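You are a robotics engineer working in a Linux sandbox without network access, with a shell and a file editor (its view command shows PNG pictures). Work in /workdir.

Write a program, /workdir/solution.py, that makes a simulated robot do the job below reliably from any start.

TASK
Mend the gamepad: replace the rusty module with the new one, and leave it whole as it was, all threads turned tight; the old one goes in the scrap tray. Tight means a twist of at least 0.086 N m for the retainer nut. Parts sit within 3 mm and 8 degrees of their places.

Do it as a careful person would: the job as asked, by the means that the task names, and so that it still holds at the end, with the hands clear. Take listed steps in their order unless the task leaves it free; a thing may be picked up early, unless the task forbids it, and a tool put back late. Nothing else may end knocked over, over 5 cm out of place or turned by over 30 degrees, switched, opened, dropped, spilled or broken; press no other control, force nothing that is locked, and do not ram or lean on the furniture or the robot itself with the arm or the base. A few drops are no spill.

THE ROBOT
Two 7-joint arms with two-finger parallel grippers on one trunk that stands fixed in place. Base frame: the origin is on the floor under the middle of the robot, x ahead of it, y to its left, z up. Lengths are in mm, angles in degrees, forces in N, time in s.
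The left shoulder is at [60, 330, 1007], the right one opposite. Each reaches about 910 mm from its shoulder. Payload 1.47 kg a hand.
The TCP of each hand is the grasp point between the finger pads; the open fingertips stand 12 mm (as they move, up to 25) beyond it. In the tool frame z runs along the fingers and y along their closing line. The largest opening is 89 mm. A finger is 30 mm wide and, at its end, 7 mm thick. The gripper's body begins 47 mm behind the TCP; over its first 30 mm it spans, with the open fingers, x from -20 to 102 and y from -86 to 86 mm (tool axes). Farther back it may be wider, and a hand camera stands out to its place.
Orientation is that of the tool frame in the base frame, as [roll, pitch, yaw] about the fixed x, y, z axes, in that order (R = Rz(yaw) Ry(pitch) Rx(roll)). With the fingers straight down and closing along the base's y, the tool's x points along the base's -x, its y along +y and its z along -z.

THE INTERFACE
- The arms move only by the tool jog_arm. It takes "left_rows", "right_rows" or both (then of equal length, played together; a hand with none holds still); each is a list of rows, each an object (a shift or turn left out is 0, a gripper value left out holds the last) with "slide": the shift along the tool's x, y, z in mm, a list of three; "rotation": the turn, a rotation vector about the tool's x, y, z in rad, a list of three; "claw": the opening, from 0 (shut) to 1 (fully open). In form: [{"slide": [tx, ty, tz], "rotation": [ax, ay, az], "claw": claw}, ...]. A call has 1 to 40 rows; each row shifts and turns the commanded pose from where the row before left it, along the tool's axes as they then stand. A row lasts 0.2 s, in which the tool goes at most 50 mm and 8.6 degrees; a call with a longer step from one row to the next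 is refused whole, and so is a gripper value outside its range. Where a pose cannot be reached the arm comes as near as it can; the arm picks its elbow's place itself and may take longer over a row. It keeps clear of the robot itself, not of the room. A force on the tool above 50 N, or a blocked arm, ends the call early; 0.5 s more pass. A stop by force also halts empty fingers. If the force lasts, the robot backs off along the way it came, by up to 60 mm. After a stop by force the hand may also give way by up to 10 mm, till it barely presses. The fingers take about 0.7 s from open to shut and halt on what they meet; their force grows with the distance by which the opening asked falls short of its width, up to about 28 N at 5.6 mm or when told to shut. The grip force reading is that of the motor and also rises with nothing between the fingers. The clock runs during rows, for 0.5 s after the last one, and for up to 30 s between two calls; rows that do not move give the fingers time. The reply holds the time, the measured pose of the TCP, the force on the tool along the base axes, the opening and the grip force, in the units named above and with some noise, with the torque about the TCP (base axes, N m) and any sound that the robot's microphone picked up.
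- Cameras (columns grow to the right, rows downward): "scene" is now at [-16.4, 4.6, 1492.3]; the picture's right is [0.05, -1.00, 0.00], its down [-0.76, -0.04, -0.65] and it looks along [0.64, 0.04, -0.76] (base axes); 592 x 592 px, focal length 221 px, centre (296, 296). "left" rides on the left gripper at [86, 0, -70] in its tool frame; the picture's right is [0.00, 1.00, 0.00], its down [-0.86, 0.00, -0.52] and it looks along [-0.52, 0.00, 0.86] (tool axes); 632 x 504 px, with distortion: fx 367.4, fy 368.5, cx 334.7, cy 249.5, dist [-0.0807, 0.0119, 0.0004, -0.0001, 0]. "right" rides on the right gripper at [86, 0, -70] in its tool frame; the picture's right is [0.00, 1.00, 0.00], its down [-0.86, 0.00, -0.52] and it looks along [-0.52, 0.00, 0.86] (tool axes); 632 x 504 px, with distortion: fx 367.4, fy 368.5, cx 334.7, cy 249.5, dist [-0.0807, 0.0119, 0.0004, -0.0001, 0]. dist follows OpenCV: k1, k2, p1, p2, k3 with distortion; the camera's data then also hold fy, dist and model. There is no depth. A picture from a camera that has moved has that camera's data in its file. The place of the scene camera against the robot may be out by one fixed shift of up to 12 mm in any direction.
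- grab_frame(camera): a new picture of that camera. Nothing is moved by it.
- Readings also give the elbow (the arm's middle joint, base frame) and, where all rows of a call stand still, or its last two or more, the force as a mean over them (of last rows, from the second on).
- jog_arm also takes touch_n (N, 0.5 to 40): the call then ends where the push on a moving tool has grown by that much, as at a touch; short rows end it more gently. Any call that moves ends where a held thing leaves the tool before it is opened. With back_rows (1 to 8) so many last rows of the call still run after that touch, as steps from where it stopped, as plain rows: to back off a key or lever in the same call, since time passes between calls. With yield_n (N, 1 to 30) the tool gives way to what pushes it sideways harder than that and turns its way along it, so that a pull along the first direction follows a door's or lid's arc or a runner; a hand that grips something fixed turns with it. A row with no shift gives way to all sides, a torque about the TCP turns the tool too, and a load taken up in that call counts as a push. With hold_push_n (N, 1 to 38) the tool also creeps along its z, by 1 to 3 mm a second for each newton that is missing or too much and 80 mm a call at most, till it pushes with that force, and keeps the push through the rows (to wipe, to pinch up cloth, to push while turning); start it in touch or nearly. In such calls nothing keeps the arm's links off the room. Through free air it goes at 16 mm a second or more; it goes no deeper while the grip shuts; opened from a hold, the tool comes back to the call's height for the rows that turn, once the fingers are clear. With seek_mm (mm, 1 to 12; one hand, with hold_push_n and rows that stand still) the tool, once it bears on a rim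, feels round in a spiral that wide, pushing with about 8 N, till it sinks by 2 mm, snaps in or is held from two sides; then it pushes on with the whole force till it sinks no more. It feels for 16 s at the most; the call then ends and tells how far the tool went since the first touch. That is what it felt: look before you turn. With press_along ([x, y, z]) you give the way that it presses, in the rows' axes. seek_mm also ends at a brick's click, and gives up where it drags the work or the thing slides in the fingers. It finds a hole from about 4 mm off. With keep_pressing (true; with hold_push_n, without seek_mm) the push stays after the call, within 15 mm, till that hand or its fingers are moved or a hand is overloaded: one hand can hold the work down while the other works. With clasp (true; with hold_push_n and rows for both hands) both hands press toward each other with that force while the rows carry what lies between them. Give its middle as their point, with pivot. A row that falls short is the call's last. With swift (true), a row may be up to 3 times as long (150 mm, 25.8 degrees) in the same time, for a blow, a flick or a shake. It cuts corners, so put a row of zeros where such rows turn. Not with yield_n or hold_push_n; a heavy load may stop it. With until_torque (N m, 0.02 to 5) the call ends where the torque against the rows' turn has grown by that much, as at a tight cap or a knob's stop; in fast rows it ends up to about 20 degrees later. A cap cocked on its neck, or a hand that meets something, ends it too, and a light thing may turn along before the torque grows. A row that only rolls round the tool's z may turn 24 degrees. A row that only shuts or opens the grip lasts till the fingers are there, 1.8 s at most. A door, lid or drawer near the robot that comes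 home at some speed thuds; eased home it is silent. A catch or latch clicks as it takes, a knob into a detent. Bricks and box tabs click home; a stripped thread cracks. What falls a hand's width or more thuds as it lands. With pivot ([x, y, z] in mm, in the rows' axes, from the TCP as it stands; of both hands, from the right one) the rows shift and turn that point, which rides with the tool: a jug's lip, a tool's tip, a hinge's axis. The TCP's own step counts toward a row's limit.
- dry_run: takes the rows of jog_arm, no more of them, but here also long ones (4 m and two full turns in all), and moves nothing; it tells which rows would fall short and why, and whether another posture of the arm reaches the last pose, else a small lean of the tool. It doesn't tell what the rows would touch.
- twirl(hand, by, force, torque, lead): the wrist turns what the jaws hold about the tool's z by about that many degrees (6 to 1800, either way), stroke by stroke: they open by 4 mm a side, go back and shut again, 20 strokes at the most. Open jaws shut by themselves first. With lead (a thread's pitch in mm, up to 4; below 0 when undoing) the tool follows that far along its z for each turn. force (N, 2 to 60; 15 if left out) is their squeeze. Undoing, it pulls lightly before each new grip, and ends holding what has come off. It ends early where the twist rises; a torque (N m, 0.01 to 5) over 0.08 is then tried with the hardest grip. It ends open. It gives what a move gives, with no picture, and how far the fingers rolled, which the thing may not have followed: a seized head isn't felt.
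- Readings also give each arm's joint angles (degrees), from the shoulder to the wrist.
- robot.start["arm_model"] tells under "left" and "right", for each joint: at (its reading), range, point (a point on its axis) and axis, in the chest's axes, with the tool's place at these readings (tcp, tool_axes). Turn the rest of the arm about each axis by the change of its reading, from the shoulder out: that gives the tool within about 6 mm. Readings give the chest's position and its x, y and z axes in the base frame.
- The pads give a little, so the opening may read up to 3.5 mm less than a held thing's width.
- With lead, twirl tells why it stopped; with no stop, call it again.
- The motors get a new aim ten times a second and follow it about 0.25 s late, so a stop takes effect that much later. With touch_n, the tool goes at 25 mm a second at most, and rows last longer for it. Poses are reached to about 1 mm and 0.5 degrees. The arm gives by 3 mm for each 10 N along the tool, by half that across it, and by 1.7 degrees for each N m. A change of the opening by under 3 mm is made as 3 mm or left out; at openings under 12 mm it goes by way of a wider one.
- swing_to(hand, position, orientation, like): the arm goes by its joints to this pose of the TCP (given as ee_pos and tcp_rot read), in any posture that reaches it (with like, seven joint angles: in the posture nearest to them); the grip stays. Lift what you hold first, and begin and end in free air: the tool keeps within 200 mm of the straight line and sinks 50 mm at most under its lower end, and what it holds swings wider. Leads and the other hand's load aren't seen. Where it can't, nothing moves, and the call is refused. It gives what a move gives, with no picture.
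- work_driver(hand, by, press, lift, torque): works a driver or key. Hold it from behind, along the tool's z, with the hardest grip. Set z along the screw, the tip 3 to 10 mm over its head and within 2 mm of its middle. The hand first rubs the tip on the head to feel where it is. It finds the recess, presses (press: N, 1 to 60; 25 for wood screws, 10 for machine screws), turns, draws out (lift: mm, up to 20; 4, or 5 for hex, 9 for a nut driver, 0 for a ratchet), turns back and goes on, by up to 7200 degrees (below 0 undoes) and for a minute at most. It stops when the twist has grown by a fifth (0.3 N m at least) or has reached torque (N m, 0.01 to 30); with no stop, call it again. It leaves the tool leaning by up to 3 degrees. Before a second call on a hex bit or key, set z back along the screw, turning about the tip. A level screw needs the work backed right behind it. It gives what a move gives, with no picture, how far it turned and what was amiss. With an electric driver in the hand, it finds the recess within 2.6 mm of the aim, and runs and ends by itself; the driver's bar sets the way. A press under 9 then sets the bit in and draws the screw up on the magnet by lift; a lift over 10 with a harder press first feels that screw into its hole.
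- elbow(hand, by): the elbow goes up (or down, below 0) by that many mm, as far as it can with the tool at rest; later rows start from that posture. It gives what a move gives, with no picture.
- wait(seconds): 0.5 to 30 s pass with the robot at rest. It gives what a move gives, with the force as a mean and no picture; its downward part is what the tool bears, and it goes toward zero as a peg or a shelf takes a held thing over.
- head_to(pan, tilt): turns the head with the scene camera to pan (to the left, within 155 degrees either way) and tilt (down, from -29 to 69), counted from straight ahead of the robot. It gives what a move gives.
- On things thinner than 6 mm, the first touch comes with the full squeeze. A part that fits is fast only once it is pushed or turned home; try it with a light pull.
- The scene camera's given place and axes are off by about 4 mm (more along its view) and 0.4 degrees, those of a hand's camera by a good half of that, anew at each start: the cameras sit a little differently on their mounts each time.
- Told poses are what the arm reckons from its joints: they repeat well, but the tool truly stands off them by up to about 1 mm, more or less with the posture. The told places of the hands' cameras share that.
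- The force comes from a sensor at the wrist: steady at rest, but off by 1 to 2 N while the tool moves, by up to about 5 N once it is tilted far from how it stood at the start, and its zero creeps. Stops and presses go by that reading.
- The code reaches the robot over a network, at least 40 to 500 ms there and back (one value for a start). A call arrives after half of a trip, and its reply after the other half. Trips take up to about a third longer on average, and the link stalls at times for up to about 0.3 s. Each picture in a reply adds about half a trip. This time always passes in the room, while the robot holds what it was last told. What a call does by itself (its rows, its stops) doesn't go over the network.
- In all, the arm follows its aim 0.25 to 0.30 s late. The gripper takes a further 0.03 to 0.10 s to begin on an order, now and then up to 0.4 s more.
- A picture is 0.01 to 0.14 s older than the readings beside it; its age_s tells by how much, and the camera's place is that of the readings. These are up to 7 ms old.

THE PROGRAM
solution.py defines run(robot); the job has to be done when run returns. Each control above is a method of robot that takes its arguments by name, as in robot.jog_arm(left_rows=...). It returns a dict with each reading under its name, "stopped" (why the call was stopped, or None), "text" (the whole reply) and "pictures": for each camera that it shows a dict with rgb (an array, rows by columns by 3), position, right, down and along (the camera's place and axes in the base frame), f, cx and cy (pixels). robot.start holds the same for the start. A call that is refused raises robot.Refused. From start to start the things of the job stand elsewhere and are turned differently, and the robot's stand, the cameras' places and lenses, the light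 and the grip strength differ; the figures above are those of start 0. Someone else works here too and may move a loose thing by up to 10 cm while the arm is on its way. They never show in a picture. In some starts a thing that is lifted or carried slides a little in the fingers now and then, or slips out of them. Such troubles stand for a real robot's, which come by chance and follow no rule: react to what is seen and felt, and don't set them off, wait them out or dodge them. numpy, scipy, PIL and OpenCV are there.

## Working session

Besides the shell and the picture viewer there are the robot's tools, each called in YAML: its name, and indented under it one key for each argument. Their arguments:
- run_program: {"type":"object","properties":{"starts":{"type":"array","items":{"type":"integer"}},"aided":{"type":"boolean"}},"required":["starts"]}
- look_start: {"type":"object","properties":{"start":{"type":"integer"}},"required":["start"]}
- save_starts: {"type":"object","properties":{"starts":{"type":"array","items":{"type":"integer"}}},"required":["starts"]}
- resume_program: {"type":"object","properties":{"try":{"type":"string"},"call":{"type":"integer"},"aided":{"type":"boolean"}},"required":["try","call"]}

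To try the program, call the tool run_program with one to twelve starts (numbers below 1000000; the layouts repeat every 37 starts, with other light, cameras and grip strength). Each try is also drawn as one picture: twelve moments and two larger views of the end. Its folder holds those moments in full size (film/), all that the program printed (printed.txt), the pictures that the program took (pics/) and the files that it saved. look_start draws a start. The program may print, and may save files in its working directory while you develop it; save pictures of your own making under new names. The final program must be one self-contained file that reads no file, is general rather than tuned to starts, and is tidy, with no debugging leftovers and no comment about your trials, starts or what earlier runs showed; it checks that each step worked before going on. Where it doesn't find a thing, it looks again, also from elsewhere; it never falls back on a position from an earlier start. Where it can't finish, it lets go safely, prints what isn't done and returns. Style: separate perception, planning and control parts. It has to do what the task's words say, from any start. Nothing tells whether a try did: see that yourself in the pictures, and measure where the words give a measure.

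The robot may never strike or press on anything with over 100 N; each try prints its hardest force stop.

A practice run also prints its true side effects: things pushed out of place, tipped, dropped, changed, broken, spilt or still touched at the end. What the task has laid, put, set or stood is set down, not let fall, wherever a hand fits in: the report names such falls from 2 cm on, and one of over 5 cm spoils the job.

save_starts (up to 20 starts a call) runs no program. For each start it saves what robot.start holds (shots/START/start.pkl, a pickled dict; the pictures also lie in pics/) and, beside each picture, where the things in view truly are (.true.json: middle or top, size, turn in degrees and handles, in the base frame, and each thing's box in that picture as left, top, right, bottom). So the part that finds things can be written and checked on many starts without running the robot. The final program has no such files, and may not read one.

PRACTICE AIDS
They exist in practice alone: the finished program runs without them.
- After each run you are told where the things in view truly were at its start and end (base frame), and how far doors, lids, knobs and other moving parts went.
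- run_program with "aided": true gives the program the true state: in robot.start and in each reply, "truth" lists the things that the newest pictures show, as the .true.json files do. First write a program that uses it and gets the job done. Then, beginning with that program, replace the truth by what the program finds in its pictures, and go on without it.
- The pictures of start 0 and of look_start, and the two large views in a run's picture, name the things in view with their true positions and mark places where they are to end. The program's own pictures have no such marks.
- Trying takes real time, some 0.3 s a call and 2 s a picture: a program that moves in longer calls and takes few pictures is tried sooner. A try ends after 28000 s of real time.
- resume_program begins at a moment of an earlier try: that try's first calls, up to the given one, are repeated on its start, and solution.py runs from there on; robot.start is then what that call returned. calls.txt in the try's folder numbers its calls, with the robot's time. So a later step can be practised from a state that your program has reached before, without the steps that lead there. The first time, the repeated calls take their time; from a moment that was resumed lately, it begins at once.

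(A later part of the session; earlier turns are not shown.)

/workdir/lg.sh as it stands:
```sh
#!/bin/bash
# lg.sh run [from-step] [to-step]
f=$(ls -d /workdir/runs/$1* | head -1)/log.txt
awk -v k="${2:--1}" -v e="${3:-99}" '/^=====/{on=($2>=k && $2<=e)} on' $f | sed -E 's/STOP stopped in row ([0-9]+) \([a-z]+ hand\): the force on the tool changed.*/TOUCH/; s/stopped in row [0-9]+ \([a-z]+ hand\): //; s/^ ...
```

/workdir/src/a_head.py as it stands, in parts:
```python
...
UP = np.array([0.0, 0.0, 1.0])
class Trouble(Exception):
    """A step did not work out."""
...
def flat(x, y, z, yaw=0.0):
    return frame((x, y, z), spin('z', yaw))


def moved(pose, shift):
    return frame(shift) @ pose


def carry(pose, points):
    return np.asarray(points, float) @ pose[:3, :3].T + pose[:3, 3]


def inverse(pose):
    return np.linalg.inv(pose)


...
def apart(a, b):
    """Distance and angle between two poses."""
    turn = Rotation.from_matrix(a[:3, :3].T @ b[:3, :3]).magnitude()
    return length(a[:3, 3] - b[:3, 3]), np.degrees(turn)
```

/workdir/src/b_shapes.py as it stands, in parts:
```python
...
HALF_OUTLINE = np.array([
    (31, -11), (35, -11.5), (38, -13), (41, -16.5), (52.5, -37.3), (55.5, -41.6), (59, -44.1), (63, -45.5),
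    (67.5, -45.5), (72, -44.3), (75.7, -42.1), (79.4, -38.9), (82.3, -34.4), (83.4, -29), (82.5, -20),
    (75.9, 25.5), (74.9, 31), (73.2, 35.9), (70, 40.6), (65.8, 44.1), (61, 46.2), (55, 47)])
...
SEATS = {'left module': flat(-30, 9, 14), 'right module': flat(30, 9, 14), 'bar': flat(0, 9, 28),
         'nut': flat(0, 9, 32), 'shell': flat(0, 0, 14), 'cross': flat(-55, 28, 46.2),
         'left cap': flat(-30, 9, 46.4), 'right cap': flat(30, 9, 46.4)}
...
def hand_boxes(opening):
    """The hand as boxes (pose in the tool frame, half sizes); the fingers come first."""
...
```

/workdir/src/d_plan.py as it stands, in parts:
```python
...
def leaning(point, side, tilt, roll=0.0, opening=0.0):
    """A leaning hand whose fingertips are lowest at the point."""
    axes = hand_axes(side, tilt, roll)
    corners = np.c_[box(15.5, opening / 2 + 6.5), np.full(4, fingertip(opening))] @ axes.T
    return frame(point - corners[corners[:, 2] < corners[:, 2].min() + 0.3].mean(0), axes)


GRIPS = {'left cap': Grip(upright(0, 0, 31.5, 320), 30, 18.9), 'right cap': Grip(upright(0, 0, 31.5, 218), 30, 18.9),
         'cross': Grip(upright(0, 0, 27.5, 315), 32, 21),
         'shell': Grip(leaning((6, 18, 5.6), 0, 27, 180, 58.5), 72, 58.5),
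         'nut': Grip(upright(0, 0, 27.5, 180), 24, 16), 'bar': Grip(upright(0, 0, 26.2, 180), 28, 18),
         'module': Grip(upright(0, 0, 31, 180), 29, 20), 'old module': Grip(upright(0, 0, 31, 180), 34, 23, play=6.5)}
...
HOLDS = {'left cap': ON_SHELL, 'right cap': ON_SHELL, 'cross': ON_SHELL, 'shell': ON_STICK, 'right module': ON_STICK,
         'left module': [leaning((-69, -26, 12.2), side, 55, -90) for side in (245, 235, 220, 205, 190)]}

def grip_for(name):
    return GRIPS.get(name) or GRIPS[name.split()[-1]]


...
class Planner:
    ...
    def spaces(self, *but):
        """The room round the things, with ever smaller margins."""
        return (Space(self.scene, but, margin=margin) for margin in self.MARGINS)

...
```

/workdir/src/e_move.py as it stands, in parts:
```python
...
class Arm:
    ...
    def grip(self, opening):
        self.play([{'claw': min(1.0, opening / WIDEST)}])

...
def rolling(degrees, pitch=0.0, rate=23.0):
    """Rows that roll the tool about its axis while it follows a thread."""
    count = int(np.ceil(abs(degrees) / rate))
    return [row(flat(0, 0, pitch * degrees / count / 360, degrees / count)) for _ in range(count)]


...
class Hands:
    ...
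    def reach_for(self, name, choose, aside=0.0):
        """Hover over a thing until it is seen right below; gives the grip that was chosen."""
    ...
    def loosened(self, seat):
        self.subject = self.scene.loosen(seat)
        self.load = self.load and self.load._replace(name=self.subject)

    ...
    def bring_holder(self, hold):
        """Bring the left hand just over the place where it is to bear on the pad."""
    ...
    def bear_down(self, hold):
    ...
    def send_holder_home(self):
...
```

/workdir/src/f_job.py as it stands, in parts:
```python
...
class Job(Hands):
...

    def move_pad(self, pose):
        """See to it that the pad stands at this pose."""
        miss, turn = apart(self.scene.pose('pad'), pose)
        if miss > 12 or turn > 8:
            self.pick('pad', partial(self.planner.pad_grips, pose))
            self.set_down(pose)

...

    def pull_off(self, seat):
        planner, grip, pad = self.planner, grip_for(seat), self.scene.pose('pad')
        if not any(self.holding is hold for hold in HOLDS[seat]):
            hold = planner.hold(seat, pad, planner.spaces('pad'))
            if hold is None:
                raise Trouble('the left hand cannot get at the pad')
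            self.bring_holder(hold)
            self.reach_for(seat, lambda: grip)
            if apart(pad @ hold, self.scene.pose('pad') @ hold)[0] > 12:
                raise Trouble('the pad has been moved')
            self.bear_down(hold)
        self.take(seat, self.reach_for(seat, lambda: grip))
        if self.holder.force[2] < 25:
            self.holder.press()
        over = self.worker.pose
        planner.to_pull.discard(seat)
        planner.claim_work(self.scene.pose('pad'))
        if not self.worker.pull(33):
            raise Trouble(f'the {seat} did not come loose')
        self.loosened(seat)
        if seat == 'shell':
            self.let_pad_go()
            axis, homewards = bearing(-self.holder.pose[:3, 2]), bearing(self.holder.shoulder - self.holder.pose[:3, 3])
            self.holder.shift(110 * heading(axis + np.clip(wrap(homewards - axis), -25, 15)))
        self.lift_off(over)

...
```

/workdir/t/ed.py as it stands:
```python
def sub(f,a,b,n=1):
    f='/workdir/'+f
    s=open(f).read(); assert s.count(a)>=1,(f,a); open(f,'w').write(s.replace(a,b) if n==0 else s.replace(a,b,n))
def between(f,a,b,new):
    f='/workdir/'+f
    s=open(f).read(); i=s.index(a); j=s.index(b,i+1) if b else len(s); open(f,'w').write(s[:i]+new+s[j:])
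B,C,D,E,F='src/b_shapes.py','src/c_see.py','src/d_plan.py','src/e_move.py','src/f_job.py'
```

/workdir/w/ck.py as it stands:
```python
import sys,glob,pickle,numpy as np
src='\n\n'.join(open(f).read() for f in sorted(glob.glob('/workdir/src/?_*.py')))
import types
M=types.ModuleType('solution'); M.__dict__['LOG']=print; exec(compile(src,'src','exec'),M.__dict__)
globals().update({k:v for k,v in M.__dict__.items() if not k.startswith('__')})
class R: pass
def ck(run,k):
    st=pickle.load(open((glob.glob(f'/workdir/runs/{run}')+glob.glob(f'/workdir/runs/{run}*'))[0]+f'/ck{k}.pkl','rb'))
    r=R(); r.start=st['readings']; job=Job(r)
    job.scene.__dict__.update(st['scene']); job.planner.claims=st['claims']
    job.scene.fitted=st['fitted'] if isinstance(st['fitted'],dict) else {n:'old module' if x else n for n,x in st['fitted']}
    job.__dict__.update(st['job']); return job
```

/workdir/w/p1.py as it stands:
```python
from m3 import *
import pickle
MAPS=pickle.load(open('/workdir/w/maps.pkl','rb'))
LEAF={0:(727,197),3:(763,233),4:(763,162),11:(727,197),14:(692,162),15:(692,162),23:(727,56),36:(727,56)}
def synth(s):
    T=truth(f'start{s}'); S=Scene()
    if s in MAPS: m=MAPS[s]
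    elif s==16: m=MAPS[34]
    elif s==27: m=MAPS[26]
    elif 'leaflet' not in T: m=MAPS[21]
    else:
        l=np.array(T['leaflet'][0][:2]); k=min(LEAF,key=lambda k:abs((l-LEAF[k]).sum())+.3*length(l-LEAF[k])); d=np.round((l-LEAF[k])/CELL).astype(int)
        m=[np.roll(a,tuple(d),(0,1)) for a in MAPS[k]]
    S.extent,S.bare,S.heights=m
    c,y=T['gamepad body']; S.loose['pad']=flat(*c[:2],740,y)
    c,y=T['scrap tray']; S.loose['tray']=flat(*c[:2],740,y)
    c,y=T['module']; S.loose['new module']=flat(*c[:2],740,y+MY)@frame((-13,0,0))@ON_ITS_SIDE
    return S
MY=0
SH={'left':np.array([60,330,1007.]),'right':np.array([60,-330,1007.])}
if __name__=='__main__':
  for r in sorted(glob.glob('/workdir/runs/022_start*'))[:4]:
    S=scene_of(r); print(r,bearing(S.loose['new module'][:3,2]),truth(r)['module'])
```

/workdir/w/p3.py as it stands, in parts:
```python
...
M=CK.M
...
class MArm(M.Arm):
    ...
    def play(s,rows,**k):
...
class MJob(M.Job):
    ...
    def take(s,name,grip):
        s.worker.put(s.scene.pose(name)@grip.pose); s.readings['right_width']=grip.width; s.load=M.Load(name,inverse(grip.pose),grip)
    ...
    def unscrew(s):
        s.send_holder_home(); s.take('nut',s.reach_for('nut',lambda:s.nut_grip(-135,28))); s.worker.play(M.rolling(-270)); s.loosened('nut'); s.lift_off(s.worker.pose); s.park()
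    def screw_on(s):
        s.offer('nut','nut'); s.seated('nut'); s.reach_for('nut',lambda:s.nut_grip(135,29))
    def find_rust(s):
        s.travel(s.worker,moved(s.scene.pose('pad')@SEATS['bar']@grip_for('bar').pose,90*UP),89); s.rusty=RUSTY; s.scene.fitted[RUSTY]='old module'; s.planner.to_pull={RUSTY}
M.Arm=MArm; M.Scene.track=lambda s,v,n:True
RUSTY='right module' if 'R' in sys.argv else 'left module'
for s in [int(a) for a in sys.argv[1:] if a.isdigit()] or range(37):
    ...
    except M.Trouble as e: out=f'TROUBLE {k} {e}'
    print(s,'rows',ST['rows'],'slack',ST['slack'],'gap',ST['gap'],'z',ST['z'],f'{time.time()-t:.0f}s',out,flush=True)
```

```bash
cd /workdir/w && cat > h1.py <<'EOF'
from ck import *
import itertools
def boxdist(pts,pose,opening):
    loc=carry(inverse(pose),pts); d=np.full(len(pts),1e9)
    for p,h in hand_boxes(opening):
        q=np.abs(carry(inverse(p),loc))-h
        d=np.minimum(d,np.linalg.norm(np.maximum(q,0),axis=1)+np.minimum(q.max(1),0))
    return d
def dense(opening):
    cl=[]
    for pose,half in hand_boxes(opening):
        g=np.stack(np.meshgrid(*[np.linspace(-h,h,int(2*h/5)+2) for h in half]),-1).reshape(-1,3)
        cl.append(carry(pose,g[(np.abs(g)>half-0.01).any(1)]))
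    return np.vstack(cl)
D0=dense(0)
out=np.vstack([HALF_OUTLINE,HALF_OUTLINE[::-1]*(-1,1)]).astype(np.float32)
def inside(xy): return np.array([cv2.pointPolygonTest(out,(float(x),float(y)),True) for x,y in xy])
def ev(h,grip=GRIPS['old module']):
    P=carry(h,D0); R=SEATS['left module']@grip.pose
    near=P[P[:,2]<330]
    gap=min(boxdist(near,moved(R,z*UP),34).min() for z in (0,12,25,50))
    low=P[P[:,2]<27]; ins=inside(low[:,:2]); o=low[ins<0]
    far=-ins.min() if len(low) else 0
    post=(np.hypot(P[:,0]+55,P[:,1]-28)-3.2)[P[:,2]<54].min()
    return round(gap,1), round(o[:,2].min(),1) if len(o) else 99, round(far), round(post)
if __name__=='__main__':
    print('now',[ev(h) for h in HOLDS['left module']])
    for spot in ((-69,-26,12.2),(-68,-33,12.2),(-72,-12,12.2)):
      for roll in (-90,-120,-150,90,120):
        for tilt in (35,45,55,65):
            print(spot[:2],roll,tilt,[ev(leaning(spot,side,tilt,roll))[:3] for side in (250,235,220,205,190,175)])
EOF
python3 h1.py | sed 's/np.float64//g; s/[()]//g; s/, / /g' | cut -c1-150
```

```text
now [8.6 10.2 82 44 14.7 10.2 83 42 17.9 10.2 83 38 18.8 10.2 84 36 17.7 10.2 85 35]
-69 -26 -90 35 [-12.2 12.2 5 -7.3 16.0 5 -4.1 15.0 6 -3.0 19.0 7 -1.8 19.0 6 -5.7 19.0 6]
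-69 -26 -90 45 [-0.3 12.2 64 3.9 15.5 64 7.8 13.3 65 11.0 16.7 66 13.6 16.7 66 9.6 16.7 66]
-69 -26 -90 55 [5.7 10.2 82 14.7 10.2 83 17.9 10.2 83 18.8 10.2 84 17.7 10.2 85 14.7 10.2 86]
-69 -26 -90 65 [13.6 -3.8 119 16.7 -3.8 120 19.9 -3.8 121 20.7 -3.8 122 19.7 -3.8 122 16.7 -3.8 121]
-69 -26 -120 35 [-10.5 19.8 5 -8.8 18.6 8 -8.3 18.6 10 -8.6 18.6 10 -7.4 18.6 9 -4.1 18.6 9]
-69 -26 -120 45 [-1.1 21.5 6 1.0 21.5 8 2.1 20.0 9 5.1 20.0 9 7.5 20.0 8 8.1 20.0 9]
-69 -26 -120 55 [3.2 16.4 74 5.4 16.4 75 11.5 16.4 76 16.4 16.4 77 18.0 16.4 77 17.4 16.4 78]
-69 -26 -120 65 [5.7 2.4 128 9.4 2.4 129 15.2 2.4 130 19.4 2.4 130 20.0 2.4 131 19.0 2.4 132]
-69 -26 -150 35 [-29.6 99 -3 -22.0 99 -4 -9.1 99 -1 -6.5 25.4 2 -9.8 25.4 3 -12.2 25.4 3]
-69 -26 -150 45 [-18.3 99 -2 -5.8 99 -2 -1.0 99 -2 3.0 99 -2 3.2 99 -1 -0.7 99 -1]
-69 -26 -150 55 [-1.0 25.6 60 6.2 25.6 61 6.6 25.6 62 8.5 22.9 63 11.1 22.9 64 14.2 22.9 65]
-69 -26 -150 65 [8.0 13.7 115 10.6 13.7 116 11.5 13.7 117 13.0 13.7 117 15.7 13.7 118 17.2 13.7 119]
-69 -26 90 35 [-12.0 12.2 5 -6.9 16.0 5 -4.1 15.0 6 -3.0 19.0 7 -1.7 19.0 6 -5.7 19.0 6]
-69 -26 90 45 [-0.4 12.2 64 3.8 15.5 64 7.8 13.3 65 11.0 16.7 66 13.5 16.7 66 9.4 16.7 66]
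-69 -26 90 55 [10.3 10.2 84 15.2 10.2 84 17.9 10.2 85 18.8 10.2 86 17.7 10.2 86 14.7 10.2 84]
-69 -26 90 65 [13.6 -3.8 119 16.7 -3.8 120 19.9 -3.8 121 20.7 -3.8 122 19.7 -3.8 122 16.7 -3.8 121]
-69 -26 120 35 [-9.6 18.6 11 -9.1 19.4 9 -6.4 20.5 6 -4.5 25.1 1 -6.6 25.1 0 -10.2 99 -1]
-69 -26 120 45 [-3.5 18.6 12 0.7 18.6 10 5.4 18.6 7 9.8 20.7 6 4.6 22.7 5 -0.2 22.7 4]
-69 -26 120 55 [5.5 16.4 75 14.5 16.4 76 18.0 16.4 77 16.5 16.4 77 12.5 16.4 78 6.5 16.4 78]
-69 -26 120 65 [14.1 2.4 128 19.2 2.4 129 20.0 2.4 130 19.1 2.4 131 16.2 2.4 131 10.5 2.4 132]
-68 -33 -90 35 [-7.8 15.0 9 -4.9 12.2 9 -5.1 12.2 9 -2.2 12.2 9 -1.4 12.2 9 -6.7 12.2 8]
-68 -33 -90 45 [-0.4 13.3 69 4.3 12.2 69 7.8 12.2 69 11.2 12.2 68 13.5 12.2 67 9.0 12.2 66]
-68 -33 -90 55 [5.5 10.2 88 15.3 10.2 88 21.8 10.2 89 20.8 10.2 88 18.0 10.2 87 14.2 10.2 86]
-68 -33 -90 65 [17.3 -3.8 124 20.8 -3.8 124 23.7 -3.8 124 22.7 -3.8 124 19.9 -3.8 123 16.1 -3.8 122]
-68 -33 -120 35 [-7.5 18.6 10 -7.5 17.3 12 -9.3 17.3 14 -6.3 17.3 15 -4.0 17.3 15 -5.1 17.3 16]
-68 -33 -120 45 [0.4 18.6 10 2.1 18.5 12 3.8 17.2 14 5.9 17.2 14 7.9 17.2 15 9.4 17.2 16]
-68 -33 -120 55 [5.8 16.4 80 11.4 16.4 80 16.8 16.1 80 19.2 16.1 80 20.3 16.1 78 20.0 16.1 77]
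-68 -33 -120 65 [9.7 2.4 134 15.2 2.4 134 20.1 2.4 134 23.0 2.4 133 22.0 2.4 132 21.2 2.4 130]
-68 -33 -150 35 [-25.8 99 -2 -16.3 99 0 -6.7 23.2 4 -5.4 23.2 6 -5.3 23.2 8 -8.2 21.0 8]
-68 -33 -150 45 [-11.3 25.4 1 -3.8 25.4 2 0.1 25.4 2 7.0 25.4 2 2.7 25.8 2 -0.7 23.8 3]
-68 -33 -150 55 [3.6 22.9 67 9.6 20.8 68 10.8 20.8 68 11.8 20.8 68 15.4 20.8 67 13.7 20.8 66]
-68 -33 -150 65 [11.6 13.7 121 14.3 13.7 121 15.5 13.7 120 16.7 13.7 119 19.2 13.7 118 20.0 13.7 117]
-68 -33 90 35 [-7.9 15.0 9 -4.9 12.2 9 -5.1 12.2 9 -2.2 12.2 9 -1.4 12.2 9 -6.7 12.2 8]
-68 -33 90 45 [1.7 13.3 69 4.3 12.2 69 7.8 12.2 69 11.2 12.2 68 13.5 12.2 67 8.8 12.2 66]
-68 -33 90 55 [9.5 10.2 88 18.3 10.2 88 21.8 10.2 87 20.8 10.2 86 18.0 10.2 85 14.2 10.2 85]
-68 -33 90 65 [17.3 -3.8 124 20.8 -3.8 124 23.7 -3.8 124 22.7 -3.8 124 19.9 -3.8 123 16.1 -3.8 122]
-68 -33 120 35 [-10.2 18.6 9 -8.0 20.5 7 -6.4 21.7 4 -5.5 99 0 -5.4 99 -2 -8.3 99 -3]
-68 -33 120 45 [0.6 18.6 10 3.1 19.3 8 6.5 21.5 6 9.0 22.7 5 7.4 22.7 4 1.7 26.1 2]
-68 -33 120 55 [6.9 16.4 80 15.7 16.4 80 19.6 16.4 80 16.3 16.4 78 10.9 16.4 77 5.4 16.4 76]
-68 -33 120 65 [17.5 2.4 134 23.0 2.4 134 22.2 2.4 134 19.5 2.4 133 14.9 2.4 132 9.5 2.4 130]
-72 -12 -90 35 [-12.8 12.2 8 -11.8 12.2 8 -7.9 12.2 10 -2.3 15.0 12 -1.3 15.0 11 -3.5 15.0 10]
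-72 -12 -90 45 [-8.4 12.2 54 -3.0 12.2 58 3.9 12.2 62 11.7 13.3 67 13.8 13.3 71 11.8 13.3 71]
-72 -12 -90 55 [1.8 10.2 73 9.2 10.2 77 11.8 10.2 82 15.6 10.2 86 18.2 10.2 89 18.6 10.2 88]
-72 -12 -90 65 [10.1 -3.8 111 10.8 -3.8 115 13.6 -3.8 119 17.6 -3.8 123 20.2 -3.8 127 20.6 -3.8 123]
-72 -12 -120 35 [-14.2 99 -4 -11.9 99 -1 -9.0 21.1 0 -5.6 25.9 0 -4.4 25.1 0 -6.4 21.1 3]
-72 -12 -120 45 [-3.4 99 -3 -1.2 99 -1 0.9 99 0 6.4 25.4 2 6.3 22.1 6 4.2 19.3 8]
-72 -12 -120 55 [-1.7 16.4 61 0.6 16.4 65 3.6 16.4 68 9.4 16.4 73 14.0 16.4 77 17.0 16.4 81]
-72 -12 -120 65 [0.2 2.4 116 3.3 2.4 120 7.5 2.4 124 13.0 2.4 128 17.2 2.4 133 19.7 2.4 136]
-72 -12 -150 35 [-35.5 15.9 2 -29.6 23.6 1 -22.4 99 0 -12.2 99 -1 -11.9 99 -2 -12.0 99 -1]
-72 -12 -150 45 [-30.5 16.8 3 -19.2 20.1 3 -6.8 23.4 3 -3.0 24.4 2 0.5 22.1 3 1.4 22.1 4]
-72 -12 -150 55 [-7.9 17.5 46 -0.5 20.2 49 4.7 21.5 52 6.7 20.2 56 6.9 20.2 60 8.5 20.2 65]
-72 -12 -150 65 [4.4 13.7 104 7.3 13.7 108 8.1 13.7 112 10.9 13.7 117 11.9 13.7 121 13.2 13.7 124]
-72 -12 90 35 [-9.0 12.2 8 -7.7 12.2 8 -4.7 12.2 10 -0.2 15.0 12 -1.3 15.0 11 -3.5 15.0 10]
-72 -12 90 45 [-3.7 12.2 54 1.1 12.2 58 7.1 12.2 62 13.7 13.3 67 13.8 13.3 71 11.5 13.3 71]
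-72 -12 90 55 [2.0 10.2 75 9.5 10.2 79 11.8 10.2 84 15.6 10.2 88 18.2 10.2 91 18.6 10.2 88]
-72 -12 90 65 [10.1 -3.8 111 10.8 -3.8 115 13.6 -3.8 119 17.6 -3.8 123 20.2 -3.8 127 20.6 -3.8 123]
-72 -12 120 35 [-11.4 16.0 16 -8.3 17.1 14 -8.3 17.1 11 -10.0 17.1 6 -12.0 21.1 5 -11.6 21.1 4]
-72 -12 120 45 [-7.0 15.8 16 -1.8 15.8 15 2.1 15.8 12 1.1 15.8 10 -0.3 15.8 10 -0.3 19.3 9]
-72 -12 120 55 [0.6 14.4 65 8.5 14.4 69 15.8 14.4 73 14.7 14.4 78 14.1 14.4 82 12.7 16.4 83]
-72 -12 120 65 [10.5 2.4 116 18.4 2.4 120 18.7 2.4 124 19.5 2.4 129 20.0 2.4 133 17.7 2.4 137]
```

```bash
cd /workdir && for r in runs/04[7-9]* runs/05*; do [ -f $r/log.txt ] && ./lg.sh $(basename $r) 11 11 | grep -A2 -m1 "lower>order L" | cut -c1-100 | sed "s|^|$(basename $r) |" | grep -v "see pad"; done | grep " L " | head -50; ls runs/051_start1 runs/051_start1/film | head -40
```

```text
048_start16 219 lower>order L [523.3 -118.2 774.3] F [1.3 -0.4 -1.6] Mz 0.06 w 0.0 TOUCH
048_start16 220 <genexpr>>strain>shift>order L [523.3 -118.2 774.3] F [-0.7 1.6 3.4] Mz 0.08 w 0.0  
048_start16 221 <genexpr>>strain>shift>order L [523.2 -118.1 774.3] F [-2.7 2.8 9.4] Mz 0.08 w 0.0  
048_start21 234 lower>order L [541.5 116.6 774.0] F [0.0 0.3 0.2] Mz -0.02 w 0.0 TOUCH
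048_start21 235 <genexpr>>strain>shift>order L [541.4 116.7 774.0] F [-2.7 1.4 7.9] Mz 0.02 w 0.0  
048_start21 236 <genexpr>>strain>shift>order L [541.2 116.7 773.9] F [-2.8 2.0 13.2] Mz 0.01 w 0.0  
048_start24 255 lower>order L [503.1 141.1 774.3] F [0.5 -1.0 -0.7] Mz 0.01 w 0.0 TOUCH
048_start24 256 <genexpr>>strain>shift>order L [503.2 141.2 774.2] F [-1.3 0.4 5.9] Mz 0.03 w 0.0  
048_start24 257 <genexpr>>strain>shift>order L [503.0 141.2 774.2] F [-1.8 1.7 12.9] Mz 0.0 w 0.0  
048_start26 206 lower>order L [457.9 51.5 774.1] F [-0.8 -0.5 0.5] Mz 0.08 w 0.0 TOUCH
048_start26 207 <genexpr>>strain>shift>order L [457.9 51.5 774.1] F [-2.5 0.4 6.7] Mz 0.09 w 0.0  
048_start26 208 <genexpr>>strain>shift>order L [457.9 51.6 774.0] F [-4.5 0.8 14.7] Mz 0.07 w 0.0  
048_start34 206 lower>order L [501.0 -121.9 774.6] F [-0.4 0.4 0.8] Mz 0.0 w 0.0 TOUCH
048_start34 207 <genexpr>>strain>shift>order L [501.0 -121.9 774.6] F [-4.0 4.0 6.8] Mz -0.01 w 0.0  
048_start34 208 <genexpr>>strain>shift>order L [500.9 -121.8 774.5] F [-3.0 3.0 11.3] Mz -0.01 w 0.0  
048_start4 242 lower>order L [625.5 -95.7 775.2] F [1.2 -0.9 0.0] Mz 0.08 w 0.0 TOUCH
048_start4 243 <genexpr>>strain>shift>order L [625.5 -95.7 775.2] F [-1.0 0.8 4.1] Mz 0.08 w 0.0  
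048_start4 244 <genexpr>>strain>shift>order L [625.5 -95.7 775.2] F [-3.0 1.7 9.2] Mz 0.07 w 0.0  
048_start7 205 lower>order L [589.4 -98.4 774.2] F [1.2 -0.6 -0.2] Mz 0.07 w 0.0 TOUCH
048_start7 206 <genexpr>>strain>shift>order L [589.5 -98.5 774.1] F [-1.0 1.3 4.2] Mz 0.04 w 0.0  
048_start7 207 <genexpr>>strain>shift>order L [589.4 -98.5 774.1] F [-1.6 1.4 9.0] Mz 0.07 w 0.0  
050_start21 215 lower>order L [540.7 115.3 774.1] F [-0.1 0.0 0.2] Mz 0.01 w 0.0 TOUCH
050_start21 216 <genexpr>>strain>shift>order L [540.7 115.4 774.1] F [-3.5 1.4 8.5] Mz 0.02 w 0.0  
050_start21 217 <genexpr>>strain>shift>order L [540.6 115.4 774.0] F [-4.2 2.3 13.7] Mz -0.03 w 0.0  
050_start24 247 lower>order L [499.8 141.4 773.7] F [0.2 -0.7 -0.5] Mz 0.05 w 0.0 TOUCH
050_start24 248 <genexpr>>strain>shift>order L [499.8 141.3 773.7] F [-2.2 0.2 6.0] Mz 0.05 w 0.0  
050_start24 249 <genexpr>>strain>shift>order L [499.7 141.3 773.6] F [-4.3 1.3 14.2] Mz 0.05 w 0.0  
050_start26 273 lower>order L [451.7 52.3 774.5] F [-1.0 -0.7 0.2] Mz 0.11 w 0.0 TOUCH
050_start26 274 <genexpr>>strain>shift>order L [451.8 52.2 774.4] F [-3.5 1.3 6.9] Mz 0.11 w 0.0  
050_start26 275 <genexpr>>strain>shift>order L [451.7 52.2 774.4] F [-4.7 1.9 14.5] Mz 0.14 w 0.0  
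050_start27 198 lower>order L [399.3 13.1 774.2] F [-0.1 -0.1 0.2] Mz -0.02 w 0.0 TOUCH
050_start27 199 <genexpr>>strain>shift>order L [399.3 13.1 774.1] F [-2.2 2.4 7.8] Mz 0.02 w 0.0  
050_start27 200 <genexpr>>strain>shift>order L [399.2 13.1 774.1] F [-4.2 4.0 16.5] Mz 0.0 w 0.0  
050_start7 210 lower>order L [596.2 -98.4 774.3] F [1.0 -0.3 0.0] Mz 0.06 w 0.0 TOUCH
050_start7 211 <genexpr>>strain>shift>order L [596.3 -98.5 774.2] F [-0.9 1.8 4.5] Mz 0.03 w 0.0  
050_start7 212 <genexpr>>strain>shift>order L [596.2 -98.5 774.2] F [-3.2 2.6 9.8] Mz 0.09 w 0.0  
051_start1 239 lower>order L [535.1 62.7 775.6] F [-0.8 0.5 0.3] Mz 0.04 w 0.0 TOUCH
051_start16 225 lower>order L [523.3 -119.9 774.3] F [1.3 -0.6 -1.4] Mz 0.06 w 0.0 TOUCH
051_start16 226 <genexpr>>strain>shift>order L [523.3 -119.9 774.3] F [-0.7 1.5 3.3] Mz 0.07 w 0.0  
051_start16 227 <genexpr>>strain>shift>order L [523.2 -119.8 774.3] F [-0.9 2.0 8.6] Mz 0.06 w 0.0  
051_start22 230 lower>order L [629.2 -26.8 774.3] F [-0.1 0.2 0.0] Mz 0.04 w 0.0 TOUCH
051_start22 231 <genexpr>>strain>shift>order L [629.1 -26.7 774.3] F [-2.7 1.5 4.7] Mz 0.06 w 0.0  
051_start22 232 <genexpr>>strain>shift>order L [629.1 -26.6 774.3] F [-3.2 1.6 9.5] Mz 0.05 w 0.0  
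051_start34 205 lower>order L [500.9 -131.3 774.5] F [-0.4 0.6 0.8] Mz -0.03 w 0.0 TOUCH
051_start34 206 <genexpr>>strain>shift>order L [500.8 -131.3 774.5] F [-2.2 2.8 5.6] Mz -0.01 w 0.0  
051_start34 207 <genexpr>>strain>shift>order L [500.7 -131.3 774.4] F [-4.2 4.3 12.1] Mz 0.01 w 0.0  
051_start4 202 lower>order L [617.3 -95.5 775.4] F [0.8 -0.6 0.1] Mz 0.08 w 0.0 TOUCH
051_start4 203 <genexpr>>strain>shift>order L [617.2 -95.6 775.4] F [-0.8 1.2 4.3] Mz 0.07 w 0.0  
051_start4 204 <genexpr>>strain>shift>order L [617.2 -95.5 775.4] F [-2.8 2.2 9.4] Mz 0.07 w 0.0  
runs/051_start1:
calls.txt
ck0.pkl
ck1.pkl
ck10.pkl
ck11.pkl
ck2.pkl
ck3.pkl
ck4.pkl
ck5.pkl
ck6.pkl
ck7.pkl
ck8.pkl
ck9.pkl
film
film.png
log.txt
pics
printed.txt
solution.py
spot49.pkl
spot71.pkl
spot98.pkl

runs/051_start1/film:
00_0s.png
01_28s.png
02_72s.png
03_111s.png
04_145s.png
05_192s.png
06_266s.png
07_330s.png
08_412s.png
09_516s.png
10_714s.png
11_779s.png
```

```bash
cd /workdir && cp -r src src_bak_051 && PYTHONPATH=t python3 - <<'EOF'
from ed import *
sub(D,"[leaning((-69, -26, 12.2), side, 55, -90) for side in (245, 235, 220, 205, 190)]","[leaning((-69, -26, 15), side, 55, -90) for side in (235, 228, 220, 212, 205, 245, 197, 190)]")
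sub(F,'''    def move_pad(self, pose):
        """See to it that the pad stands at this pose."""
        miss, turn = apart(self.scene.pose('pad'), pose)
        if miss > 12 or turn > 8:
''','''    def move_pad(self, pose, within=(12, 8)):
        """See to it that the pad stands at this pose, within a distance and an angle."""
        if np.greater(apart(self.scene.pose('pad'), pose), within).any():
            self.send_holder_home()
''')
sub(F,'''    def pull_off(self, seat):
        planner, grip, pad = self.planner, grip_for(seat), self.scene.pose('pad')
        if not any(self.holding is hold for hold in HOLDS[seat]):
            hold = planner.hold(seat, pad, planner.spaces('pad'))
            if hold is None:
                raise Trouble('the left hand cannot get at the pad')
            self.bring_holder(hold)
            self.reach_for(seat, lambda: grip)
            if apart(pad @ hold, self.scene.pose('pad') @ hold)[0] > 12:
                raise Trouble('the pad has been moved')
            self.bear_down(hold)
        self.take(''','''    def hold_pad(self, seat):
        """Bear on the pad with the left hand; a pad that has strayed to where no hold suits goes back to its place."""
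        scene, planner = self.scene, self.planner
        if planner.hold(seat, scene.pose('pad'), planner.spaces('pad')) is None:
            self.move_pad(self.pad_place, (1, 0.5))
        pad = scene.pose('pad')
        hold = planner.hold(seat, pad, planner.spaces('pad'))
        if hold is None:
            raise Trouble('the left hand cannot get at the pad')
        self.bring_holder(hold)
        self.reach_for(seat, lambda: grip_for(seat))
        if apart(pad @ hold, scene.pose('pad') @ hold)[0] > 12:
            raise Trouble('the pad has been moved')
        self.bear_down(hold)

    def pull_off(self, seat):
        planner, grip = self.planner, grip_for(seat)
        if not any(self.holding is hold for hold in HOLDS[seat]):
            self.hold_pad(seat)
        self.take(''')
sub('/workdir/w/p3.py',"s.worker.play(M.rolling(-270)); s.loosened('nut')","s.worker.play(M.rolling(-270)); s.scene.loose['pad']=s.scene.loose['pad']@flat(0,9,0,TURN)@flat(0,-9,0); s.loosened('nut')")
sub('/workdir/w/p3.py',"RUSTY='right","TURN=7 if 'T' in sys.argv else 3 if 't' in sys.argv else 0\nRUSTY='right")
sub('/workdir/w/p3.py',"    def find_rust(s):","    def move_pad(s,p,w=(12,8)):\n        if w[0]<2: ST['note']='REPLACED'\n        super().move_pad(p,w)\n    def find_rust(s):")
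sub('/workdir/w/p3.py',"f'{time.time()-t:.0f}s',out,","f'{time.time()-t:.0f}s',ST.get('note',''),out,")
EOF
cd w; (python3 p3.py T > p3T.txt 2>&1 &) ; python3 p3.py t R > p3R.txt 2>&1; sleep 20; grep -c rows p3T.txt p3R.txt; grep -E "TROUBLE|REPL|Error" p3T.txt p3R.txt | cut -c1-170
```

```text
p3T.txt:37
p3R.txt:37Traceback (most recent call last):
  File "<stdin>", line 43, in <module>
  File "/workdir/t/ed.py", line 3, in sub
    s=open(f).read(); assert s.count(a)>=1,(f,a); open(f,'w').write(s.replace(a,b) if n==0 else s.replace(a,b,n))
      ~~~~^^^
FileNotFoundError: [Errno 2] No such file or directory: '/workdir//workdir/w/p3.py'
```

```bash
cd /workdir && W=190 ./lg.sh 050_start7 14 14 | grep -v "TRUE load" | head -70; grep -n -i "heard" runs/05*/log.txt | grep -v "pull\|press\|lower\|feel" | cut -c1-60,130-220 | head -20
```

```text
===== 14 screw the nut on call 294
295 go>order R [507.0 -52.3 816.3] F [0.5 0.4 0.4] Mz 0.02 w 23.5  q [34 22 -2 115 1 43 44] el 1259
    see nut [508.6 -50.5 739.3] -163.2 share 0.66 [0.8 0.9 0. ]
297 lower>order R [508.0 -51.0 766.3] F [0.6 0.5 0.3] Mz 0.03 w 23.5  
298 grip>order R [508.1 -51.0 766.5] F [0.6 0.6 0.3] Mz 0.03 w 15.7  
299 shift>order R [508.3 -50.8 778.3] F [0.5 0.6 0.1] Mz 0.02 w 15.7  
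300 go>order R [671.0 -153.2 848.5] F [0.8 0.4 -0.1] Mz 0.03 w 15.7  q [27 40 -14 81 10 60 80] el 1199
    see pad [ 662.7 -156.3  739.3] -69.8 share 0.79 [-0.1  0.1  0. ]
    see nut [ 671.  -153.4  821.3] 140.2 share 0.94 [-0.2  0.2  0. ]
302 go>order R [671.5 -153.0 808.6] F [0.4 0.3 -0.1] Mz 0.03 w 15.7  
303 lower>order R [671.3 -152.9 803.4] F [0.1 0.4 0.6] Mz 0.02 w 15.7 TOUCH
  proud 4.90 [0.11 0.16]
304 grip>order R [671.4 -152.9 803.4] F [0.2 0.5 0.2] Mz 0.02 w 24.1  
305 go>order R [671.5 -153.1 853.1] F [0.3 0.4 0.4] Mz 0.02 w 24.1  
306 go>order R [670.7 -153.0 850.2] F [0.2 0.1 0.5] Mz 0.03 w 24.1  q [-3 42 27 81 -20 62 -124] el 1194
307 raise_elbow>order R [671.0 -152.5 850.2] F [0.5 0.4 0.3] Mz 0.02 w 24.1  right hand out of reach approached as far as the arm can: row 1 q [4 40 17 81 -12 60 -128] el 1199
    see pad [ 662.2 -156.1  739.3] -69.7 share 0.75 [-0.5  0.2  0. ]
309 lower>order R [670.6 -153.6 800.7] F [0.4 0.1 0.1] Mz 0.02 w 24.1  
310 screw_on>order R [670.9 -152.3 800.1] F [-3.5 -1.1 6.6] Mz 0.03 w 15.9  
311 screw_on>order R [671.2 -152.1 800.1] F [-2.5 0.2 6.6] Mz 0.04 w 15.9  
312 screw_on>order R [671.4 -152.0 800.1] F [-0.1 0.3 6.0] Mz 0.04 w 15.9  
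313 screw_on>order R [671.4 -152.4 800.0] F [-0.1 0.3 5.5] Mz 0.04 w 15.9  
314 screw_on>order R [671.7 -152.5 799.9] F [-0.5 0.1 5.8] Mz 0.02 w 15.9  
315 screw_on>order R [671.8 -152.7 799.8] F [-1.3 -1.6 5.6] Mz 0.04 w 15.9  
316 screw_on>order R [671.9 -152.9 799.8] F [-0.8 -1.1 5.9] Mz 0.03 w 15.9  
317 screw_on>order R [671.9 -153.1 799.8] F [-0.8 -0.6 6.0] Mz 0.03 w 15.7  
318 screw_on>order R [671.6 -153.3 799.8] F [0.5 -0.1 4.4] Mz 0.04 w 15.7  
319 screw_on>order R [671.4 -153.3 799.8] F [0.1 -0.1 4.5] Mz 0.03 w 15.7  
320 screw_on>order R [671.3 -153.1 799.6] F [0.8 0.1 4.8] Mz 0.03 w 15.7  
321 screw_on>order R [671.1 -152.9 800.6] F [0.6 0.2 0.4] Mz 0.02 w 24.1  
322 screw_on>order R [670.1 -152.5 800.3] F [-3.0 -0.5 6.3] Mz 0.03 w 15.7  
323 screw_on>order R [670.5 -152.2 800.2] F [-1.6 0.6 6.2] Mz 0.03 w 15.7  
324 screw_on>order R [670.7 -152.0 800.2] F [-2.0 0.7 6.0] Mz 0.03 w 15.7  
325 screw_on>order R [671.2 -152.1 800.1] F [-0.9 0.9 5.4] Mz 0.03 w 15.7  
326 screw_on>order R [671.8 -152.4 800.2] F [-0.5 0.4 5.1] Mz 0.03 w 15.7  
327 screw_on>order R [672.0 -152.7 800.1] F [1.0 -0.4 4.5] Mz 0.03 w 15.7  
328 screw_on>order R [672.3 -153.3 799.9] F [1.7 0.1 4.2] Mz 0.03 w 15.7  
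329 screw_on>order R [672.1 -153.7 799.9] F [0.5 -1.0 5.0] Mz 0.04 w 15.7  
330 screw_on>order R [671.5 -154.0 799.7] F [-2.2 -1.2 6.3] Mz 0.04 w 15.7  
331 screw_on>order R [671.0 -154.1 799.7] F [-1.2 -0.9 6.0] Mz 0.04 w 15.7  
332 screw_on>order R [670.4 -153.9 799.7] F [-3.9 -1.1 7.2] Mz 0.04 w 15.7  
333 screw_on>order R [669.7 -152.6 799.9] F [0.6 0.2 0.6] Mz 0.02 w 24.1  
334 screw_on>order R [671.3 -152.9 800.4] F [-3.0 -0.7 6.4] Mz 0.02 w 15.7  
335 screw_on>order R [671.2 -153.0 800.4] F [-3.6 -0.7 7.0] Mz 0.04 w 15.7  
336 screw_on>order R [671.0 -153.0 800.4] F [-4.0 -0.8 6.9] Mz 0.04 w 15.7  
337 screw_on>order R [670.9 -153.0 800.3] F [-4.1 -1.1 7.3] Mz 0.03 w 15.7  
338 screw_on>order R [670.8 -152.9 800.3] F [-4.1 -0.8 7.0] Mz 0.03 w 15.7  
339 screw_on>order R [670.9 -153.0 800.3] F [-3.2 -0.5 6.8] Mz 0.03 w 15.7  
340 screw_on>order R [670.9 -152.8 800.2] F [-3.2 -0.3 6.6] Mz 0.03 w 15.7  
341 screw_on>order R [671.0 -152.7 800.2] F [-3.1 0.8 6.8] Mz 0.03 w 15.7  
342 screw_on>order R [671.1 -152.6 800.1] F [-2.3 1.1 6.4] Mz 0.04 w 15.7  
343 screw_on>order R [671.2 -152.6 800.1] F [-2.6 0.9 6.2] Mz 0.03 w 15.7  
344 screw_on>order R [671.4 -152.6 800.0] F [-2.9 1.0 6.5] Mz 0.03 w 15.7  
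345 screw_on>order R [670.8 -152.9 800.6] F [0.4 0.2 0.2] Mz 0.02 w 24.1  
346 screw_on>order R [671.2 -153.1 800.0] F [-3.0 -0.8 6.5] Mz 0.02 w 15.7  
347 screw_on>order R [671.4 -152.7 800.0] F [-1.7 0.1 6.5] Mz 0.03 w 15.7  
348 screw_on>order R [671.6 -152.6 800.0] F [-2.1 0.4 6.7] Mz 0.03 w 15.7  
349 screw_on>order R [671.8 -152.7 799.9] F [-0.1 0.3 5.4] Mz 0.04 w 15.7  
350 screw_on>order R [672.0 -153.0 799.6] F [0.1 0.4 5.9] Mz 0.04 w 15.7  
351 screw_on>order R [672.1 -153.2 799.5] F [-0.9 -0.5 6.0] Mz 0.04 w 15.7  
352 screw_on>order R [672.2 -153.4 799.5] F [-0.7 -0.1 5.5] Mz 0.04 w 15.7  
353 screw_on>order R [672.1 -153.5 799.4] F [-1.5 -0.4 6.4] Mz 0.02 w 15.7  
354 screw_on>order R [671.9 -153.8 799.4] F [0.6 0.0 4.4] Mz 0.03 w 15.7  
355 screw_on>order R [671.6 -153.7 799.3] F [0.6 0.2 4.3] Mz 0.03 w 15.7  
356 screw_on>order R [671.4 -153.7 799.3] F [0.6 0.2 4.7] Mz 0.04 w 15.7  
357 screw_on>order R [671.1 -154.0 800.0] F [0.3 0.4 0.1] Mz 0.02 w 24.1  
358 screw_on>order R [670.9 -152.7 800.0] F [0.5 -0.3 4.1] Mz 0.01 w 15.7  
359 screw_on>order R [671.1 -152.4 799.9] F [-0.5 -1.3 6.4] Mz 0.03 w 15.7  
360 screw_on>order R [671.7 -152.2 799.8] F [0.2 -1.4 6.0] Mz 0.03 w 15.7  
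361 screw_on>order R [672.1 -152.2 799.7] F [0.5 -0.5 4.6] Mz 0.03 w 15.7  
runs/050_start21/log.txt:368:268 <genexpr>>strain>shift>ordeeard: snap 
runs/050_start21/log.txt:527:409 persist>screw_on>order R t  pop 
runs/050_start21/log.txt:528:410 persist>screw_on>order R t  snap 
runs/050_start21/log.txt:668:510 <genexpr>>strain>shift>ordeheard: snap 
runs/050_start24/log.txt:410:296 <genexpr>>strain>shift>ordeeard: snap 
runs/050_start24/log.txt:568:437 persist>screw_on>order R t pop 
runs/050_start24/log.txt:569:438 persist>screw_on>order R t  snap 
runs/050_start27/log.txt:352:251 <genexpr>>strain>shift>orde heard: snap 
runs/050_start27/log.txt:626:479 <genexpr>>strain>shift>ordeheard: snap 
runs/050_start7/log.txt:367:265 <genexpr>>strain>shift>order heard: snap 
runs/050_start7/log.txt:521:402 persist>screw_on>order R t 9 pop 
runs/050_start7/log.txt:522:403 persist>screw_on>order R t 9 snap 
runs/051_start16/log.txt:621:464 <genexpr>>strain>shift>orde0  heard: snap 
runs/051_start16/log.txt:651:484 <genexpr>>strain>shift>orde0  heard: pop 
runs/051_start16/log.txt:686:508 <genexpr>>strain>shift>orde.0  heard: pop 
runs/051_start22/log.txt:579:435 persist>screw_on>order R t d: pop 
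runs/051_start22/log.txt:580:436 persist>screw_on>order R t d: snap 
runs/051_start34/log.txt:348:255 <genexpr>>strain>shift>ordeheard: snap 
runs/051_start34/log.txt:547:413 persist>screw_on>order R t d: pop 
runs/051_start34/log.txt:548:414 persist>screw_on>order R t d: snap 
```

```bash
cd /workdir && PYTHONPATH=t python3 - <<'EOF'
from ed import *
P='w/p3.py'
sub(P,"s.worker.play(M.rolling(-270)); s.loosened('nut')","s.worker.play(M.rolling(-270)); s.scene.loose['pad']=s.scene.loose['pad']@flat(0,9,0,TURN)@flat(0,-9,0); s.loosened('nut')")
sub(P,"RUSTY='right","TURN=7 if 'T' in sys.argv else 3 if 't' in sys.argv else 0\nRUSTY='right")
sub(P,"    def find_rust(s):","    def move_pad(s,p,w=(12,8)):\n        if w[0]<2: ST['note']='REPLACED'\n        super().move_pad(p,w)\n    def find_rust(s):")
sub(P,"f'{time.time()-t:.0f}s',out,","f'{time.time()-t:.0f}s',ST.get('note',''),out,")
EOF
cd w; (python3 p3.py T > p3T.txt 2>&1 &) ; python3 p3.py t > p3R.txt 2>&1; sleep 10; grep -c rows p3T.txt p3R.txt; grep -E "TROUBLE|REPL|Error" p3T.txt p3R.txt | cut -c1-170
```

```text
p3T.txt:37
p3R.txt:37
p3T.txt:26 rows 1351 slack (32, 7, 'right') gap (178, 6, 'right') z (980, 19, 'right') 31s REPLACED 
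p3T.txt:33 rows 1259 slack (24, 16, 'right') gap (203, 6, 'right') z (980, 19, 'right') 6s REPLACED 
```

```bash
cd /workdir && for r in 050_start7 051_start22 051_start34; do W=190 ./lg.sh $r 14 14 | grep -B5 -A22 "pop" | cut -c1-130; echo; done; sed -n '/402/p;/403/p' runs/050_start7/calls.txt | cut -c1-200
```

```text
397 screw_on>order R [671.0 -153.0 799.5] F [0.4 -0.7 4.0] Mz 0.03 w 15.7  
398 screw_on>order R [671.2 -153.0 799.5] F [0.3 -0.4 4.0] Mz 0.03 w 15.7  
399 screw_on>order R [671.3 -153.2 799.4] F [0.3 -0.1 3.6] Mz 0.04 w 15.7  
400 screw_on>order R [671.3 -153.4 799.3] F [0.3 -0.5 4.0] Mz 0.04 w 15.7  
401 screw_on>order R [671.2 -153.5 799.3] F [-0.5 -0.1 4.1] Mz 0.04 w 15.7  
402 screw_on>order R [671.0 -153.5 799.1] F [0.4 -1.5 4.4] Mz 0.04 w 15.7  heard: pop 
403 screw_on>order R [670.8 -153.6 799.0] F [0.1 -1.0 4.0] Mz 0.05 w 15.7  heard: snap 
404 screw_on>order R [670.7 -153.4 798.9] F [-2.6 -1.8 5.5] Mz 0.06 w 15.7  
405 screw_on>order R [670.2 -152.7 800.6] F [0.7 0.9 -0.3] Mz 0.02 w 24.1  
406 screw_on>order R [671.9 -153.3 800.6] F [-0.7 -0.5 7.6] Mz 0.03 w 15.7  
407 screw_on>order R [671.9 -153.4 800.5] F [-2.4 -1.5 8.2] Mz 0.18 w 15.9  
408 screw_on>order R [671.7 -153.3 800.4] F [0.9 0.2 0.1] Mz 0.02 w 24.1  
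409 go>order R [670.6 -153.0 850.0] F [0.5 0.3 0.1] Mz 0.02 w 24.1  

430 screw_on>order R [661.4 -117.1 799.4] F [1.1 -1.4 3.4] Mz 0.0 w 15.5  
431 screw_on>order R [661.0 -117.6 799.3] F [-0.8 -2.5 4.8] Mz 0.02 w 15.5  
432 screw_on>order R [660.7 -117.8 799.2] F [-0.1 -2.3 4.0] Mz 0.02 w 15.5  
433 screw_on>order R [660.5 -118.0 799.2] F [-0.7 -2.1 4.2] Mz 0.02 w 15.5  
434 screw_on>order R [660.3 -118.1 799.2] F [-1.0 -2.5 4.7] Mz 0.03 w 15.5  
435 screw_on>order R [660.1 -118.2 799.0] F [-0.3 -2.0 4.0] Mz 0.01 w 15.5  heard: pop 
436 screw_on>order R [659.5 -118.3 799.1] F [-3.9 -2.6 5.4] Mz 0.02 w 15.5  heard: snap 
437 screw_on>order R [659.3 -118.2 799.1] F [-3.1 -3.3 5.2] Mz 0.03 w 15.5  
438 screw_on>order R [659.1 -118.1 799.1] F [-2.9 -3.3 4.6] Mz 0.03 w 15.5  
439 screw_on>order R [659.0 -118.0 799.1] F [-3.7 -2.7 5.1] Mz 0.02 w 15.5  
440 screw_on>order R [659.2 -115.7 799.8] F [-0.2 0.3 -0.1] Mz -0.03 w 24.1  
441 screw_on>order R [660.3 -117.5 800.6] F [-4.1 -1.5 6.2] Mz -0.01 w 15.5  
442 screw_on>order R [660.3 -117.5 800.6] F [-3.9 -2.3 6.1] Mz 0.03 w 15.5  
443 screw_on>order R [660.2 -117.6 800.6] F [-4.3 -3.0 6.1] Mz 0.07 w 15.5  
444 screw_on>order R [660.2 -117.6 800.5] F [-3.9 -2.7 6.7] Mz 0.13 w 15.5  
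445 screw_on>order R [660.2 -116.4 800.8] F [-0.3 0.1 0.0] Mz -0.02 w 24.1  
446 go>order R [660.0 -117.7 850.5] F [-0.4 0.0 0.4] Mz -0.01 w 24.1  

408 screw_on>order R [573.8 -185.8 799.6] F [-2.8 -0.7 6.4] Mz 0.01 w 15.6  
409 screw_on>order R [573.9 -185.9 799.6] F [-2.5 -0.3 6.5] Mz 0.02 w 15.6  
410 screw_on>order R [574.0 -186.0 799.5] F [-3.9 -1.8 6.9] Mz 0.01 w 15.6  
411 screw_on>order R [574.0 -186.1 799.4] F [-4.1 -1.8 7.7] Mz 0.02 w 15.6  
412 screw_on>order R [574.0 -186.2 799.4] F [-4.1 -1.4 7.2] Mz 0.03 w 15.6  
413 screw_on>order R [573.9 -186.3 799.3] F [-4.0 -1.4 7.5] Mz 0.03 w 15.6  heard: pop 
414 screw_on>order R [573.9 -186.4 799.3] F [-3.5 -1.6 6.1] Mz 0.03 w 15.6  heard: snap 
415 screw_on>order R [573.7 -186.3 799.4] F [-3.2 -1.3 5.5] Mz 0.08 w 15.6  
416 screw_on>order R [573.5 -186.5 800.2] F [-0.1 -0.5 -0.1] Mz 0.01 w 24.0  
417 screw_on>order R [574.7 -186.0 800.0] F [-3.8 -2.1 7.3] Mz 0.01 w 15.6  
418 screw_on>order R [574.8 -186.1 800.0] F [-4.0 -2.6 7.6] Mz 0.07 w 15.6  
419 screw_on>order R [574.8 -186.1 800.0] F [-3.6 -2.5 7.6] Mz 0.13 w 15.6  
420 screw_on>order R [574.8 -186.2 799.9] F [-3.8 -2.2 7.5] Mz 0.19 w 16.0  
421 screw_on>order R [574.7 -186.2 799.8] F [-0.2 -0.5 0.0] Mz 0.01 w 24.0  
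422 go>order R [574.4 -186.0 850.0] F [-0.1 -0.5 -0.4] Mz 0.01 w 24.0  

168 402.7 s jog_arm
402 905.8 s jog_arm
403 907.4 s jog_arm
```

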